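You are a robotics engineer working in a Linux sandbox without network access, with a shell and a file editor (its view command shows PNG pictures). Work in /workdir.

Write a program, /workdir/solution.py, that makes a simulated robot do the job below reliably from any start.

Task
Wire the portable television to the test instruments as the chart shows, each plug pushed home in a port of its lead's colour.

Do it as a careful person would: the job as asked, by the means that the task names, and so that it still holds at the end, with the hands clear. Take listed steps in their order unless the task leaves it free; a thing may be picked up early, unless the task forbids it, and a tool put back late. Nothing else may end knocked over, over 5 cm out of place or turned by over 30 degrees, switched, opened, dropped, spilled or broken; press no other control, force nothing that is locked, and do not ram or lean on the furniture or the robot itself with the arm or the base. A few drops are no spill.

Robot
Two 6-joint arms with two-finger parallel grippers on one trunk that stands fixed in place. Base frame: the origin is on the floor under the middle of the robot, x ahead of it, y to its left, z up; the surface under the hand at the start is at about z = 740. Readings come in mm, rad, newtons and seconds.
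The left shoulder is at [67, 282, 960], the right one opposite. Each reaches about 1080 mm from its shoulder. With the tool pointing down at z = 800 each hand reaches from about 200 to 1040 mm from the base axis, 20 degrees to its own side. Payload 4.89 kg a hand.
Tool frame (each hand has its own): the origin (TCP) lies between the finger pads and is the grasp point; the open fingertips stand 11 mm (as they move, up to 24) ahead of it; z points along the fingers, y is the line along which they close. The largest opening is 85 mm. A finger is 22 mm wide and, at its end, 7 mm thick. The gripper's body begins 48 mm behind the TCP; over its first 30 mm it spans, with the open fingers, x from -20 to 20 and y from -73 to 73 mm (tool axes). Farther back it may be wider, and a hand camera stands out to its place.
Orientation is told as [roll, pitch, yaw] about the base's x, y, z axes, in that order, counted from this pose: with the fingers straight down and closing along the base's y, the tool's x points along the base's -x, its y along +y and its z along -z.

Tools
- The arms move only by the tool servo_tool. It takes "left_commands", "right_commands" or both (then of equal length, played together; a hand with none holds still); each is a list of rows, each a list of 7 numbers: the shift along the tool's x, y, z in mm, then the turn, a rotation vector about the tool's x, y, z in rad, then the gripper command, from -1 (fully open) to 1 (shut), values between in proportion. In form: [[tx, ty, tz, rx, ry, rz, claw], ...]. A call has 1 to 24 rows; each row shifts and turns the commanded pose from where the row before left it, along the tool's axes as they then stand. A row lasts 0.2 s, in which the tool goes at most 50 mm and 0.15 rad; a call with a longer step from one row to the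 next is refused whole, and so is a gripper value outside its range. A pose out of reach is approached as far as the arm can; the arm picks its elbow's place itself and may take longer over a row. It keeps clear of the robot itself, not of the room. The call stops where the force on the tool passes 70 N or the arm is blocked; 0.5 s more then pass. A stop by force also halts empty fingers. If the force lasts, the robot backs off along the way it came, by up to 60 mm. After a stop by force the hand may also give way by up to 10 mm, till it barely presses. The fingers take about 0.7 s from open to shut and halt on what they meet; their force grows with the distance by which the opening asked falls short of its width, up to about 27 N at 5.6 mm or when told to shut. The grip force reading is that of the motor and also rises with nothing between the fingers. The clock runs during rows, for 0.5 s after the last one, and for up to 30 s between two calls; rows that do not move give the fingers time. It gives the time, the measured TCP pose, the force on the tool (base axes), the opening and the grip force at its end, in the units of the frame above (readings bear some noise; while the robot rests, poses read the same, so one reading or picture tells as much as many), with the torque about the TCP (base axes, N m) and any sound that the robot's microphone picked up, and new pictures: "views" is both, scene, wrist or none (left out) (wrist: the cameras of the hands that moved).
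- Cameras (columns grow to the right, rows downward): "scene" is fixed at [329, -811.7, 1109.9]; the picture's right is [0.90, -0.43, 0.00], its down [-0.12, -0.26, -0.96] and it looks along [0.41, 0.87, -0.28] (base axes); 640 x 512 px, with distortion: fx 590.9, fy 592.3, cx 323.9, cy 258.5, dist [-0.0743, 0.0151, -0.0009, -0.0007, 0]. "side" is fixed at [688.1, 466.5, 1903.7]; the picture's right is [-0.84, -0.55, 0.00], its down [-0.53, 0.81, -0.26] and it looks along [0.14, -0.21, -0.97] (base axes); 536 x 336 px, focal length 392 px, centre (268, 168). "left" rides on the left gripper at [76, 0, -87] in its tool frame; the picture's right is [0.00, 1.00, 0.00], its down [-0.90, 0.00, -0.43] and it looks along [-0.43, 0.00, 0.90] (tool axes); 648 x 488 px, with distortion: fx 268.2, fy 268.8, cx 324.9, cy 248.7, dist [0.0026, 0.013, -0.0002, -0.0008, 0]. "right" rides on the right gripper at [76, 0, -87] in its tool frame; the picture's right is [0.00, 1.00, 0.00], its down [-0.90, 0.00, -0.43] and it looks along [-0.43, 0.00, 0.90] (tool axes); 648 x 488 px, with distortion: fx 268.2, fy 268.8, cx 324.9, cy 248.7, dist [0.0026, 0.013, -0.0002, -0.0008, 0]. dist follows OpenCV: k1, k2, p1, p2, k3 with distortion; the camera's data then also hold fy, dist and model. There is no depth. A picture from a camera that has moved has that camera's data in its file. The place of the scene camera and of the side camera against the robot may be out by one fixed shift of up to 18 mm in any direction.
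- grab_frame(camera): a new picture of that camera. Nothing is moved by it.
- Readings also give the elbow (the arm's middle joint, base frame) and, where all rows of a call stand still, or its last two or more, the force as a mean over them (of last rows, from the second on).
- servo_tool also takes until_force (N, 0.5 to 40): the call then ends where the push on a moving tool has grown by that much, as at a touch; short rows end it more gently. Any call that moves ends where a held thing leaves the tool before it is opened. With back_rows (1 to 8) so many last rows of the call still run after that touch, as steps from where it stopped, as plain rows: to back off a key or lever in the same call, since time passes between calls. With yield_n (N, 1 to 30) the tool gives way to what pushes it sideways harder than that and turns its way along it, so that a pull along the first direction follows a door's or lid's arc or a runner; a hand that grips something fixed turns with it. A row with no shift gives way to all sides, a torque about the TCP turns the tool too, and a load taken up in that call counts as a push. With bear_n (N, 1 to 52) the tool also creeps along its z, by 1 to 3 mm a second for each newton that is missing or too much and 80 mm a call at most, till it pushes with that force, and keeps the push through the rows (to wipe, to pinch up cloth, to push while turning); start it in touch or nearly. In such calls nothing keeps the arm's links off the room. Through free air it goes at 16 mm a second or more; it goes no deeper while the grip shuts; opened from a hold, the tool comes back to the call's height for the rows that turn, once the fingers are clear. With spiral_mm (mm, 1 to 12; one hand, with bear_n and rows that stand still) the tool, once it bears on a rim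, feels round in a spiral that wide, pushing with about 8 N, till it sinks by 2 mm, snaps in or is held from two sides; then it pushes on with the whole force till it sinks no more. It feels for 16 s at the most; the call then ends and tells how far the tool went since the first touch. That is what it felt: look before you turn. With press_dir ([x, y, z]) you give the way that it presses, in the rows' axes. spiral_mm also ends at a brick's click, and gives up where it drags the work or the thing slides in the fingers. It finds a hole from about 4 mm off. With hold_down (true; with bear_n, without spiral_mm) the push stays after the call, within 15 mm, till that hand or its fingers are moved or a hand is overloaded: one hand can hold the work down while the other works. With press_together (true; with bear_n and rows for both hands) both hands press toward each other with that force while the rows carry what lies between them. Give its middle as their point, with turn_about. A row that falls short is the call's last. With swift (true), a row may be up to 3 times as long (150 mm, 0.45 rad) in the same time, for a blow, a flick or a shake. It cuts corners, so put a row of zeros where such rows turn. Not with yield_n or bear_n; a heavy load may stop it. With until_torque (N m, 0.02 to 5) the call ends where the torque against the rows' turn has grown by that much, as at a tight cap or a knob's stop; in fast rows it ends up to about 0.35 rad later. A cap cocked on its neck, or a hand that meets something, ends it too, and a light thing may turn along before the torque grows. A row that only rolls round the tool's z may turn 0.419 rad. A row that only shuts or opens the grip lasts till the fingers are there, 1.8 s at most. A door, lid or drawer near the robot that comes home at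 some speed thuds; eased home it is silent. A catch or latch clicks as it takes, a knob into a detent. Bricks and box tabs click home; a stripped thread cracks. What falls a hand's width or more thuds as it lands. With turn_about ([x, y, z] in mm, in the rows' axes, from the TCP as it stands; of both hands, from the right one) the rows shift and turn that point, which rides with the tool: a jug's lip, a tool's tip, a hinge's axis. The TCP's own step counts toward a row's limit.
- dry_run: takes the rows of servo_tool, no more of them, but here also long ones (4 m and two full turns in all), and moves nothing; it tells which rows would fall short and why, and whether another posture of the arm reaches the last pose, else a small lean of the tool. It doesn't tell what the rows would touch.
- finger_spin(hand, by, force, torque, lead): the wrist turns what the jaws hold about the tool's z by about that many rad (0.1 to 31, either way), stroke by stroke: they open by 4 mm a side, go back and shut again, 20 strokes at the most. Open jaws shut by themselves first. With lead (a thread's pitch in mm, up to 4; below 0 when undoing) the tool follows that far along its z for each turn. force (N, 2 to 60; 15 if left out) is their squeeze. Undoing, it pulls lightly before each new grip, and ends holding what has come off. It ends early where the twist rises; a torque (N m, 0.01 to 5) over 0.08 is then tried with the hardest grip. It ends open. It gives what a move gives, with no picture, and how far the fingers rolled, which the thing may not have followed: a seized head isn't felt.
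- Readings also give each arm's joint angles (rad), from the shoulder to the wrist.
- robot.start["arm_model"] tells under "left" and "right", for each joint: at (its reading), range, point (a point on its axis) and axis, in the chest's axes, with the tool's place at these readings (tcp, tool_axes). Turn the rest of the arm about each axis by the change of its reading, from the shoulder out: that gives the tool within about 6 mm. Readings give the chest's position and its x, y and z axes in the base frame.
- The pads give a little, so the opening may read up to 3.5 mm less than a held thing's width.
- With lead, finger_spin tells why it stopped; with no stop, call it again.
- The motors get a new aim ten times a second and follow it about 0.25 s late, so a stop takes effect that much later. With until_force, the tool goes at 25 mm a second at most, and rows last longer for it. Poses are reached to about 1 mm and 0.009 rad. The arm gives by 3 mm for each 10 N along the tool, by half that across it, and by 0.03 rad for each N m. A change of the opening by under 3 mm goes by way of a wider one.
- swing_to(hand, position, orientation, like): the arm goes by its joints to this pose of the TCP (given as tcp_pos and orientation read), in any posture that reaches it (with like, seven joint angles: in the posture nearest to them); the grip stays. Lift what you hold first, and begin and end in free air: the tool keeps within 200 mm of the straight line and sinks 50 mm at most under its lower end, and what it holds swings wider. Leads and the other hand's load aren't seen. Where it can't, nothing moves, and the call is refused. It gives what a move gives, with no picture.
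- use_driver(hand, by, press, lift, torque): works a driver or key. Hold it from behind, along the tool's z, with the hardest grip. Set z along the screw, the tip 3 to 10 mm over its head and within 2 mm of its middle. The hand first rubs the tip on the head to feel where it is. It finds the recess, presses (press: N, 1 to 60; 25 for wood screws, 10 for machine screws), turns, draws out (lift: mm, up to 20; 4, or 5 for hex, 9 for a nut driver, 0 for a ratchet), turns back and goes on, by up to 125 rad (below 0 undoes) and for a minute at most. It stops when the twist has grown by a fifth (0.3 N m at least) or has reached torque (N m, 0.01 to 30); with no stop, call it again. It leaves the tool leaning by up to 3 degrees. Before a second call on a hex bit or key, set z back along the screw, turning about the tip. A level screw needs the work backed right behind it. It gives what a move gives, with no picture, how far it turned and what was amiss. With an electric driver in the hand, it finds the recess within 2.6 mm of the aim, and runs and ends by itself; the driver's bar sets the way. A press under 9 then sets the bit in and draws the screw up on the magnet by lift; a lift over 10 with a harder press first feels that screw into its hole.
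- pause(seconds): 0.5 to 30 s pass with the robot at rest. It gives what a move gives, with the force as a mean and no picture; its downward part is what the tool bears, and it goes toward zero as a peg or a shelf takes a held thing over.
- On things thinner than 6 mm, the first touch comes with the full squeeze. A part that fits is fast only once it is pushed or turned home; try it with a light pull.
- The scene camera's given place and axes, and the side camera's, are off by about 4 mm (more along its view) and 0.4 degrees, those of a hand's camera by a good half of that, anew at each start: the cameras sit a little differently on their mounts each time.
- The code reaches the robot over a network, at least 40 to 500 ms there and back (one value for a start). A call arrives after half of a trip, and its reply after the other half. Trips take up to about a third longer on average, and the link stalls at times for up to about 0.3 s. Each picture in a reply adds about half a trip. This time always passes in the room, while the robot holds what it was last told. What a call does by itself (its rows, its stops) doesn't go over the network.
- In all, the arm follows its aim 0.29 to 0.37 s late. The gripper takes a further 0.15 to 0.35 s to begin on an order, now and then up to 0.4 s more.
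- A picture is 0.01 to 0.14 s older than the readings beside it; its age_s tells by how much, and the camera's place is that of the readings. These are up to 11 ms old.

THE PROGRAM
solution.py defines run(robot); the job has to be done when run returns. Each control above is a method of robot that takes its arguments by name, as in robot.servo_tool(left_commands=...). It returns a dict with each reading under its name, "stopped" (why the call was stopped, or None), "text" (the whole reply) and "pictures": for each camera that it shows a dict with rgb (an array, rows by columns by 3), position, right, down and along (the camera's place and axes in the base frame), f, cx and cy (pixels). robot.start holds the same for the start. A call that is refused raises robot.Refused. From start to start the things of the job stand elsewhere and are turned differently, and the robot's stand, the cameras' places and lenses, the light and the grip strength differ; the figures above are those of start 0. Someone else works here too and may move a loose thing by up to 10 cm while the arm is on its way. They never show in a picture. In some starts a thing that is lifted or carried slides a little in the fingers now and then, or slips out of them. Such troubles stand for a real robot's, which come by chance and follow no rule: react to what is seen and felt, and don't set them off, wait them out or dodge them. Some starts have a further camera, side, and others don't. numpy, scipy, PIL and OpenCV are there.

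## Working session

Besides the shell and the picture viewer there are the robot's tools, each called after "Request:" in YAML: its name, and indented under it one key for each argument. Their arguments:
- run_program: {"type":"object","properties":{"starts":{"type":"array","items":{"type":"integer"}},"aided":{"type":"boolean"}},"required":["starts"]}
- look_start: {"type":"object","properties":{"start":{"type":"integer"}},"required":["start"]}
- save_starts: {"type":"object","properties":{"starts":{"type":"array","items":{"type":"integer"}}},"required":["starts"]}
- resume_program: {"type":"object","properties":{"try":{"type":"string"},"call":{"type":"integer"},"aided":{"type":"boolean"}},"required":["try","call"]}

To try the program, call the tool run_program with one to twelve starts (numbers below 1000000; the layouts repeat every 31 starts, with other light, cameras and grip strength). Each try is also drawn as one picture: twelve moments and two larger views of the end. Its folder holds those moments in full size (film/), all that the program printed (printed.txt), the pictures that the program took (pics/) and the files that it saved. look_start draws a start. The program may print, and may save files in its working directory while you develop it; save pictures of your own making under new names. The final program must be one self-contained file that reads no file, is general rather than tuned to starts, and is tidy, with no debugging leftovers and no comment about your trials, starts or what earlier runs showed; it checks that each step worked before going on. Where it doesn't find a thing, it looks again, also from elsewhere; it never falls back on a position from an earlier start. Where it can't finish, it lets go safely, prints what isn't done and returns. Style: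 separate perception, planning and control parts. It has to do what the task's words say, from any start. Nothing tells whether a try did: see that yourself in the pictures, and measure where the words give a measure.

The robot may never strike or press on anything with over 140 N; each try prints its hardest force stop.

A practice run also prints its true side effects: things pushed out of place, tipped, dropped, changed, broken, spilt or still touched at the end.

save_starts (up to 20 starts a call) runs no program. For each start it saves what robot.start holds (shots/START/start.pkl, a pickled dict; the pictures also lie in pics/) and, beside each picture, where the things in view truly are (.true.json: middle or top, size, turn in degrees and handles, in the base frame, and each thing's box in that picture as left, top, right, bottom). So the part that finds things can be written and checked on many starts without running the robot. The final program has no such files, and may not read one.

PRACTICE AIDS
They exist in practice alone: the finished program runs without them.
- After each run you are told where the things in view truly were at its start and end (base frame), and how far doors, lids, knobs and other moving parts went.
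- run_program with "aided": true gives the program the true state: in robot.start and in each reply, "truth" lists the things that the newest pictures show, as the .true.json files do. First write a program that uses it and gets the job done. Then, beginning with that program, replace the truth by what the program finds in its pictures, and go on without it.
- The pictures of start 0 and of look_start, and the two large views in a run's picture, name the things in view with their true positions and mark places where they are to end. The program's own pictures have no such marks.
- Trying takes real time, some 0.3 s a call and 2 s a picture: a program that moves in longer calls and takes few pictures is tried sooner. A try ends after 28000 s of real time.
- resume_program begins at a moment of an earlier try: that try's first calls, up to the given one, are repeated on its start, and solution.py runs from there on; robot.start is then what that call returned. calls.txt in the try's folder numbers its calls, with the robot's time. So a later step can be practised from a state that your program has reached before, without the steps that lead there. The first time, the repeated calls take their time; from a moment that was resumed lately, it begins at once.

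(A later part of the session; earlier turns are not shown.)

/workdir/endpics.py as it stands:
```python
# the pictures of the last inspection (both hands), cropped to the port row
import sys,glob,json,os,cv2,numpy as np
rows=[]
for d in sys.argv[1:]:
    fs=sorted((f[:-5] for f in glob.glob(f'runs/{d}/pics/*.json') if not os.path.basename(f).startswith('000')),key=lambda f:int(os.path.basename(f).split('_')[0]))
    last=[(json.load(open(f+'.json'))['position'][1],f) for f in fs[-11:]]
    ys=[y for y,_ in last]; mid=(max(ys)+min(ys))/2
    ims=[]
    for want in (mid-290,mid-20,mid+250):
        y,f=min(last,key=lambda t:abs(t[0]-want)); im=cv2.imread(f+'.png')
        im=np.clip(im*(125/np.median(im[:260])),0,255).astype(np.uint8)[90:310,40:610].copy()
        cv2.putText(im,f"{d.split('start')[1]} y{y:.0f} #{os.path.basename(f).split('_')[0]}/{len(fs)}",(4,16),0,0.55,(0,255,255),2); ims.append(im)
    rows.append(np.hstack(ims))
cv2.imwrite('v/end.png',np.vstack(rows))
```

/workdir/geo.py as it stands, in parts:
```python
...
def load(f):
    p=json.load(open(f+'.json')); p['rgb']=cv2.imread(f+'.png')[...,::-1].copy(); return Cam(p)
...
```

View /workdir/v/end3.png

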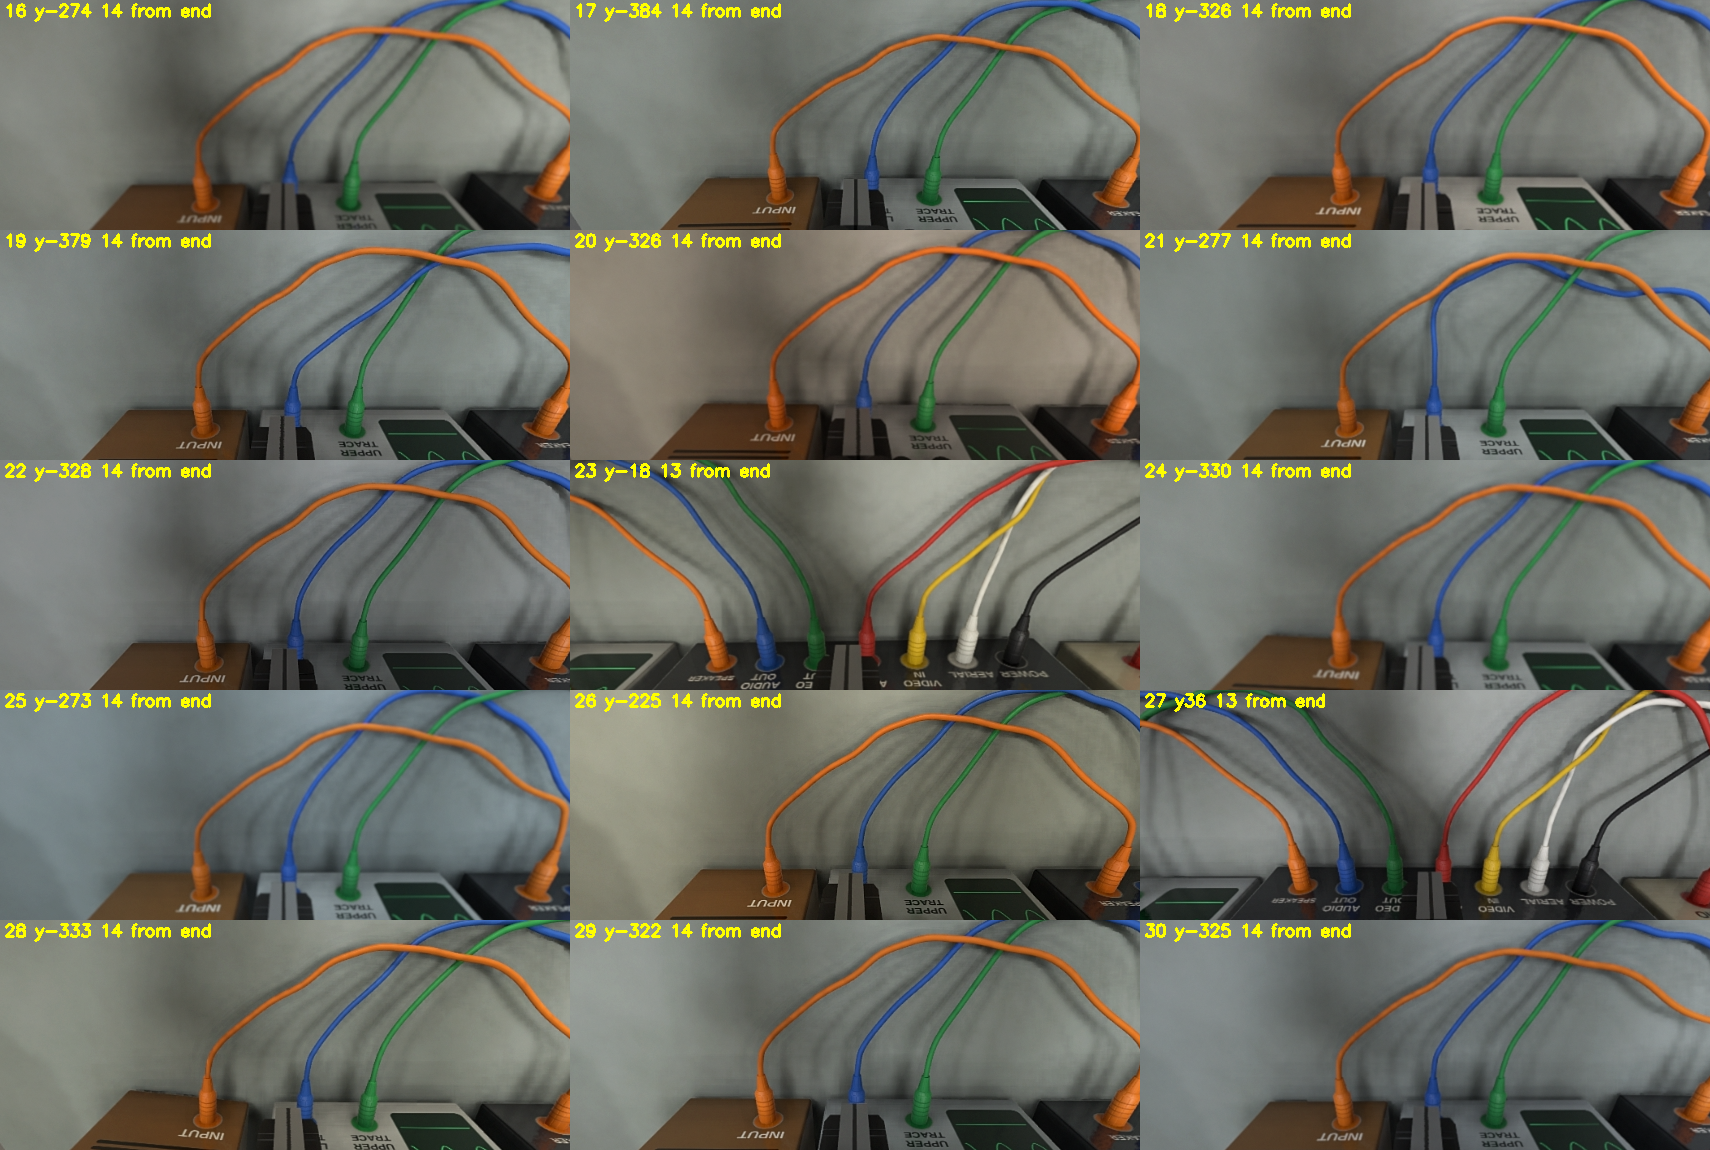

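```bash
cd /workdir && md5sum solution.py runs/017_start30/solution.py runs/016_start16/solution.py && cat > endpics3.py <<'E'
import sys,glob,json,os,cv2,numpy as np
def files(d):
    return sorted((f[:-5] for f in glob.glob(f'runs/{d}/pics/*.json') if not os.path.basename(f).startswith('000')),key=lambda f:int(os.path.basename(f).split('_')[0]))
def kind(j):
    x,y,z=j['position']; a=j['along']; lean=np.degrees(np.arctan2(np.hypot(a[0],a[1]),-a[2]))-25.5
    if z<915: return 'H'
    if abs(lean-3)<2.5 and abs(z-955)<8: return 'v'
    if abs(lean-22)<2.5 and abs(z-935)<8: return 's'
    return 'p'
ims=[]
for d in sorted(x for x in os.listdir('runs') if x[:3] in('016','017')):
    fs=files(d); J=[json.load(open(f+'.json')) for f in fs]
    seq=''.join(kind(j) for j in J[22:]).replace('vsv','L')
    print(d[9:],seq.count('H'),seq)
    right=[(j['position'][1],f) for j,f in list(zip(J,fs))[-20:] if f.endswith('right')]
    lo=min(y for y,_ in right)
    y,f=min(right[::-1],key=lambda t:round(abs(t[0]-lo-175)/20)); im=cv2.imread(f+'.png')
    im=np.clip(im*(125/np.median(im[:260])),0,255).astype(np.uint8)[200:320,90:400]
    im=cv2.resize(im,None,fx=1.7,fy=1.7); cv2.putText(im,d[9:],(4,18),0,0.6,(0,255,255),2); ims.append(im)
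cv2.imwrite('v/end4.png',np.vstack([np.hstack(ims[k:k+3]) for k in range(0,len(ims),3)]))
E
python3 endpics3.py; python3 endpics.py 017_start26 017_start27 017_start28 017_start29 017_start30
```

```text
42b249a3eb7668c57eeb634d8dd036bd  solution.py
42b249a3eb7668c57eeb634d8dd036bd  runs/017_start30/solution.py
42b249a3eb7668c57eeb634d8dd036bd  runs/016_start16/solution.py
16 29 HHLHLHLHHHLHLLLHHHLHLHHHLHLHHHLHLHHHLHLHHHLHLHvvvvvvvvvvvvvvvvvvvv
17 27 HHLHLHHpLHLHHHLHLHHpvspHvspHLHHHLHLHHHLHLHHHLHLHvvvvvvvvvvvvvvvvvvvv
18 28 LHHHLHLHHHLHLLLLLLLLLLHHHLHLHpHLHLHHHLHLHHpLHLHLLLHHHLHLHvvvvvvvvvvvvvvvvvvvv
19 27 LHHHLHLHHHLHLHHHLHLHHHLHvspHppLHLHHHLHLHHHLHLHvvvvvvvvvvvvvvvvvvvv
20 29 LHHHLHLHHHLHLHHpLHLHHHLHLHLHHHLHLHHHLHLHHHLHLHvvvvvvvvvvvvvvvvvvvv
21 31 LHLHHHLHLHLHHHLHLHHHLHLHHHLHLLLLHHHLHLHHpLHLHvvvvHLHpHLHLHvvvvvvvvvvvvvvvvvvvv
22 28 LHHHLHLHHHLHLHHHLHLLLHHHLHLHHHLHLHpHLHLHHHLHLHvvvvvvvvvvvvvvvvvvvv
23 31 LHHHLHLHHHLHLHHHLHLHHHLHLLHLHHHLHLHLLLHHHLHLHHHLHLHvvvvvvvvvvvvvvvvvvvv
24 29 LHHHLHLHLHHHLHLHHHLHLHHHLHLHLHpHLHLHHHLHLHpHLHLHvvvvvvvvvvvvvvvvvvvv
25 26 LLHHLHLHHHLHLHHHLHLHLHHHLHLHHpLHLHHpLHLHpHLLLLHLLLHvvvvvvvvvvvvvvvvvvvv
26 28 LHLHHHLHLHHHLHLHHHLHLLHHHLHLHLHHpLHLHHpLHLHpHLHLHpvvvvvvvvvvvvvvvvvvv
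27 27 LHHpLHLHLHHHLHLHHHLHLLLHHpLHLHLHHpLHLHHpLHLHHHLHLLHvvvvvvvvvvvvvvvvvvvv
28 28 HHLHLHpHLHLHHHLHLHLHHHLHLHHHLHLHHHLHLHHHLHLHvvvvvvvvvvvvvvvvvvvv
29 29 LHLHHHLHLHpHLHLHHHLHLHHHLHLHHHLHLHHHLHLHHHLHLHvvvvvvvvvvvvvvvvvvvv
30 30 LHLHHHLHLHHHLHLHHHLHLLLLLLLHHHLHLHHpLHLHHHLHLLLLLLLLHHHLHLLLHLHvvvvvvvvvvvvvvvvvvvv
```

View /workdir/v/end4.png

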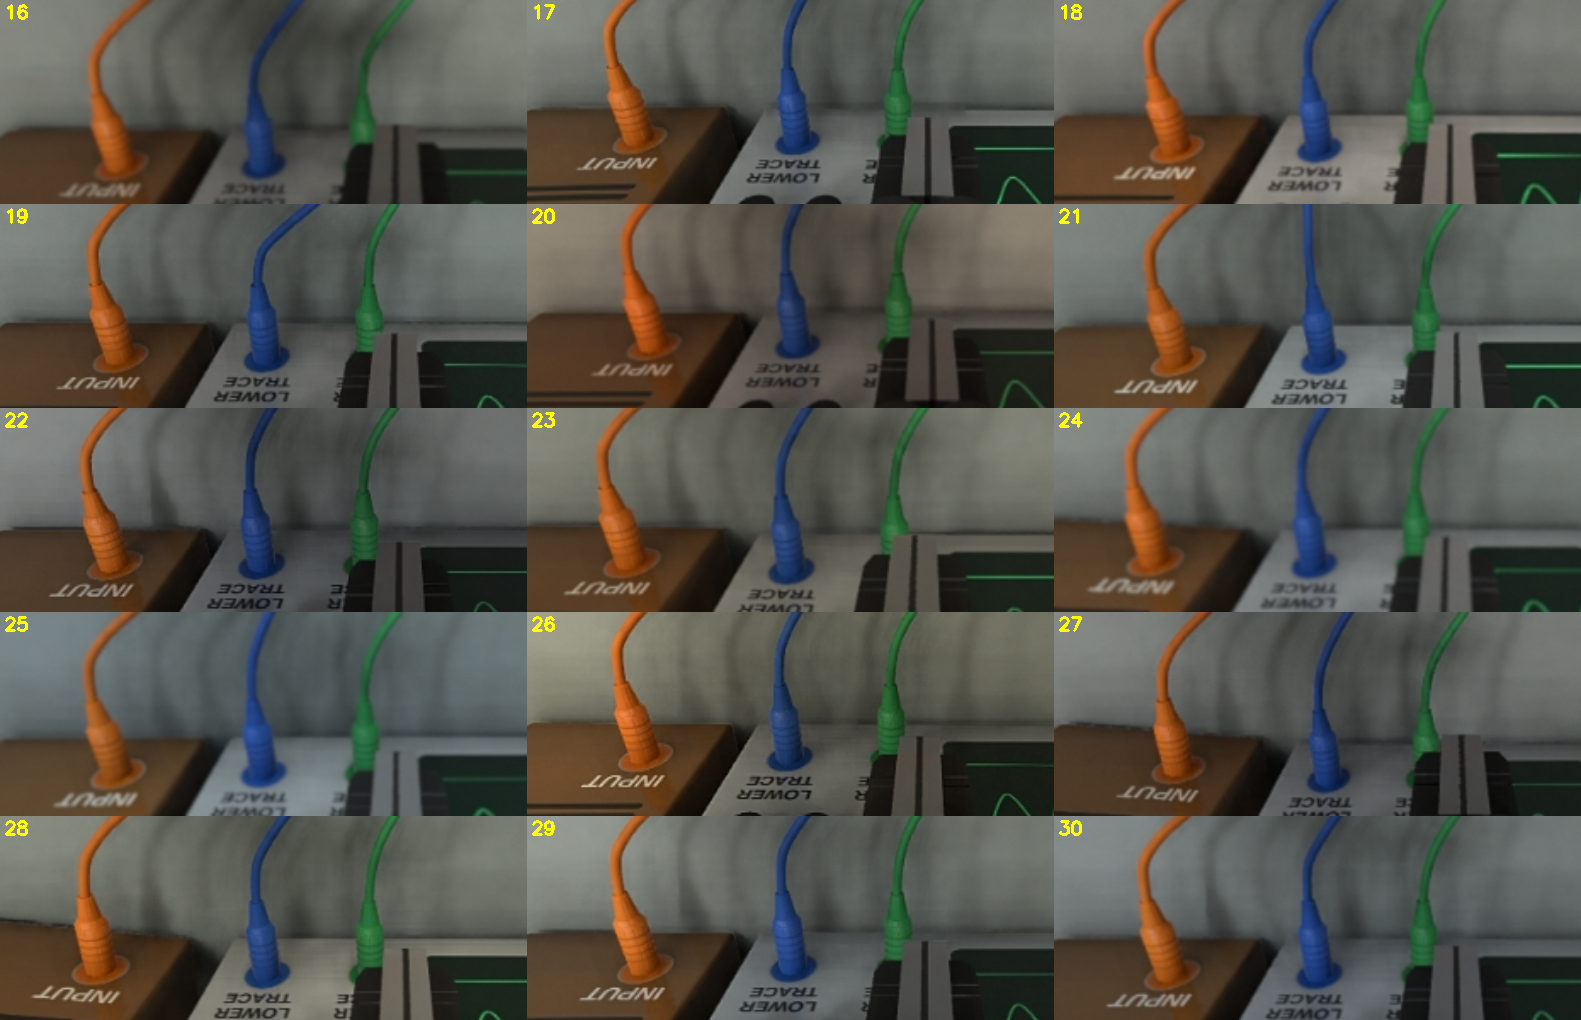

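View /workdir/v/end.png

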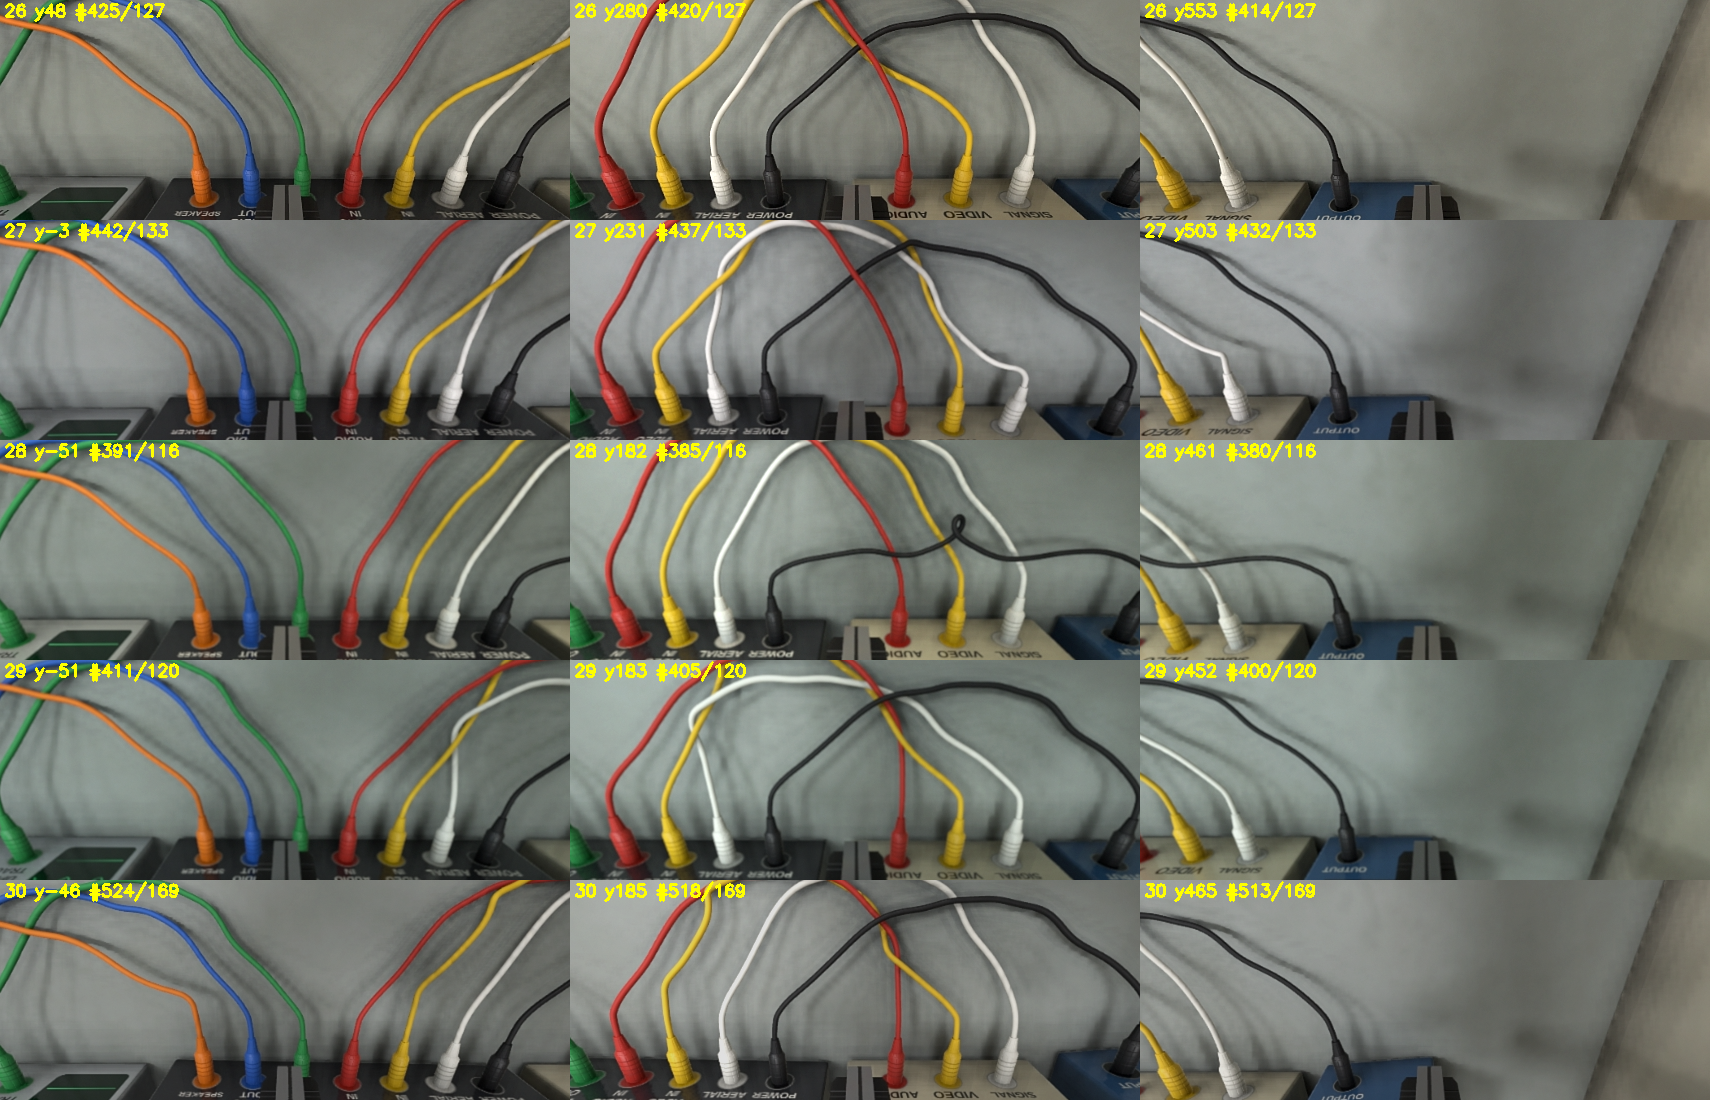

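```bash
cd /workdir && md5sum solution.py keep_final1.py && wc -l solution.py && python -m py_compile solution.py && echo ok && ls
```

```text
42b249a3eb7668c57eeb634d8dd036bd  solution.py
42b249a3eb7668c57eeb634d8dd036bd  keep_final1.py
1790 solution.py
ok
__pycache__
base.py
base2.py
build.py
dev.py
endpics.py
endpics2.py
endpics3.py
ex
exp.py
geo.py
keep_009.py
keep_final1.py
lib.py
lint.py
montage.py
pics
pics.py
runs
shots
show.sh
solution.py
src
start0
summ.py
t1.py
t10.py
t11.py
t12.py
t13.py
t14.py
t15.py
t16.py
t2.py
t3.py
t4.py
t5.py
t6.py
t7.py
t8.py
t9.py
v
```

View /workdir/start0/pics/000_scene.png

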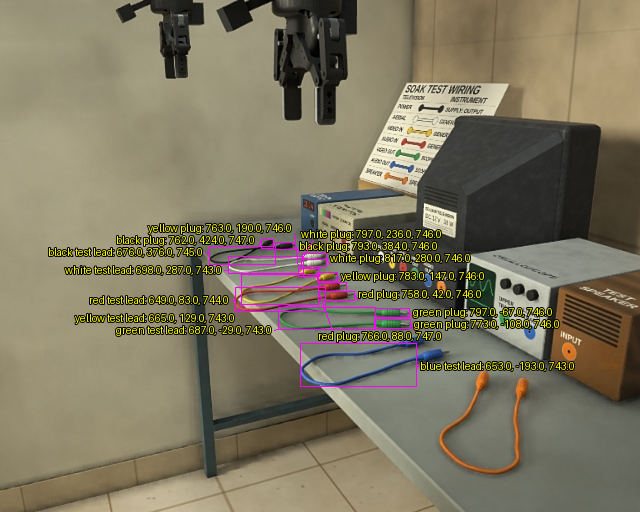

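```bash
cd /workdir && sed -n 1,60p solution.py && ls runs | tail -5 && ls runs/$(ls runs | tail -1) && ls shots | head -40 && ls shots/$(ls shots | head -1)/pics
```

```text
"""Wire the television to the test instruments: each lead joins the two ports of its colour.

Lengths are in mm and angles in rad, in the robot's base frame, unless a name says otherwise.
The parts: geometry, perception, planning, control, and the job that joins them.
"""
from collections import Counter
from dataclasses import dataclass
from itertools import combinations, permutations, product

import cv2
import numpy as np
from scipy import ndimage, optimize
from scipy.sparse.csgraph import dijkstra, minimum_spanning_tree
from scipy.spatial import cKDTree
from scipy.spatial.transform import Rotation

# ----------------------------------------------------------------------------------------------
# What is known of the robot and of the things
# ----------------------------------------------------------------------------------------------
BENCH_Z = 740.0
PORT_HEIGHT = 36.0
PORT_RADIUS = 11.3
COLOURS = ("black", "white", "yellow", "red", "green", "blue", "orange")
HANDS = ("left", "right")
UP = np.array([0.0, 0.0, 1.0])
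TOOL_DOWN = np.diag([-1.0, 1.0, -1.0])
FINGER_REACH = 23.5
FINGER_WIDTH = 22.0
FINGER_THICKNESS = 7.0
CAMERA_PLACE = np.array([76.0, 0.0, -87.0])
CAMERA_SIGHT = np.array([-0.43, 0.0, 0.903])
WRIST_PLACE = np.array([0.0, 0.0, -142.0])
# Corners of the fingers, the gripper's body, the camera and the wrist, in the tool frame.
GRIPPER_CORNERS = np.array([(x, side * y, z) for side in (-1, 1) for x, y, z in (
    (-11, 21, 23), (11, 21, 23), (-14, 45, -30), (14, 45, -30), (-20, 62, -60), (20, 62, -60),
    (-40, 25, -90), (0, 48, -90), (-50, 30, -170), (0, 58, -170), (100, 25, -85), (110, 25, -130))])
HUES_DEG = {"red": 0.0, "orange": 24.0, "yellow": 49.0, "green": 130.0, "blue": 220.0}
EDGE_SATURATION = {"red": 0.45, "orange": 0.5, "yellow": 0.5, "green": 0.3, "blue": 0.38}
PIN_LENGTH = dict.fromkeys(COLOURS, 13.0) | {"black": 8.0, "white": 9.0}
PLUG_RADIUS = 6.5
PLUG_LENGTH = 42.0
CABLE_LENGTH = 335.0
# The plug's outline: distance behind the front of its body, and radius. The last bit is cable.
PLUG_OUTLINE = np.array([[0, 6.5], [26, 6.5], [30, 4.4], [30.01, 4.1], [42, 2.8], [42.01, 2], [47, 2]])


# ----------------------------------------------------------------------------------------------
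# Geometry
# ----------------------------------------------------------------------------------------------
def heading(yaw):
    """The level unit vector that points this way."""
    return np.array([np.cos(yaw), np.sin(yaw), 0.0])


def beside(yaw):
    """The level unit vector to the left of this heading."""
    return np.array([-np.sin(yaw), np.cos(yaw), 0.0])


def wrap(angle):
017_start26
017_start27
017_start28
017_start29
017_start30
calls.txt
film
film.png
pics
printed.txt
solution.py
0
1
10
11
12
13
14
15
2
3
4
5
6
7
8
9
000_left.json
000_left.png
000_left.true.json
000_right.json
000_right.png
000_right.true.json
000_scene.json
000_scene.png
000_scene.true.json
000_side.json
000_side.png
000_side.true.json
```

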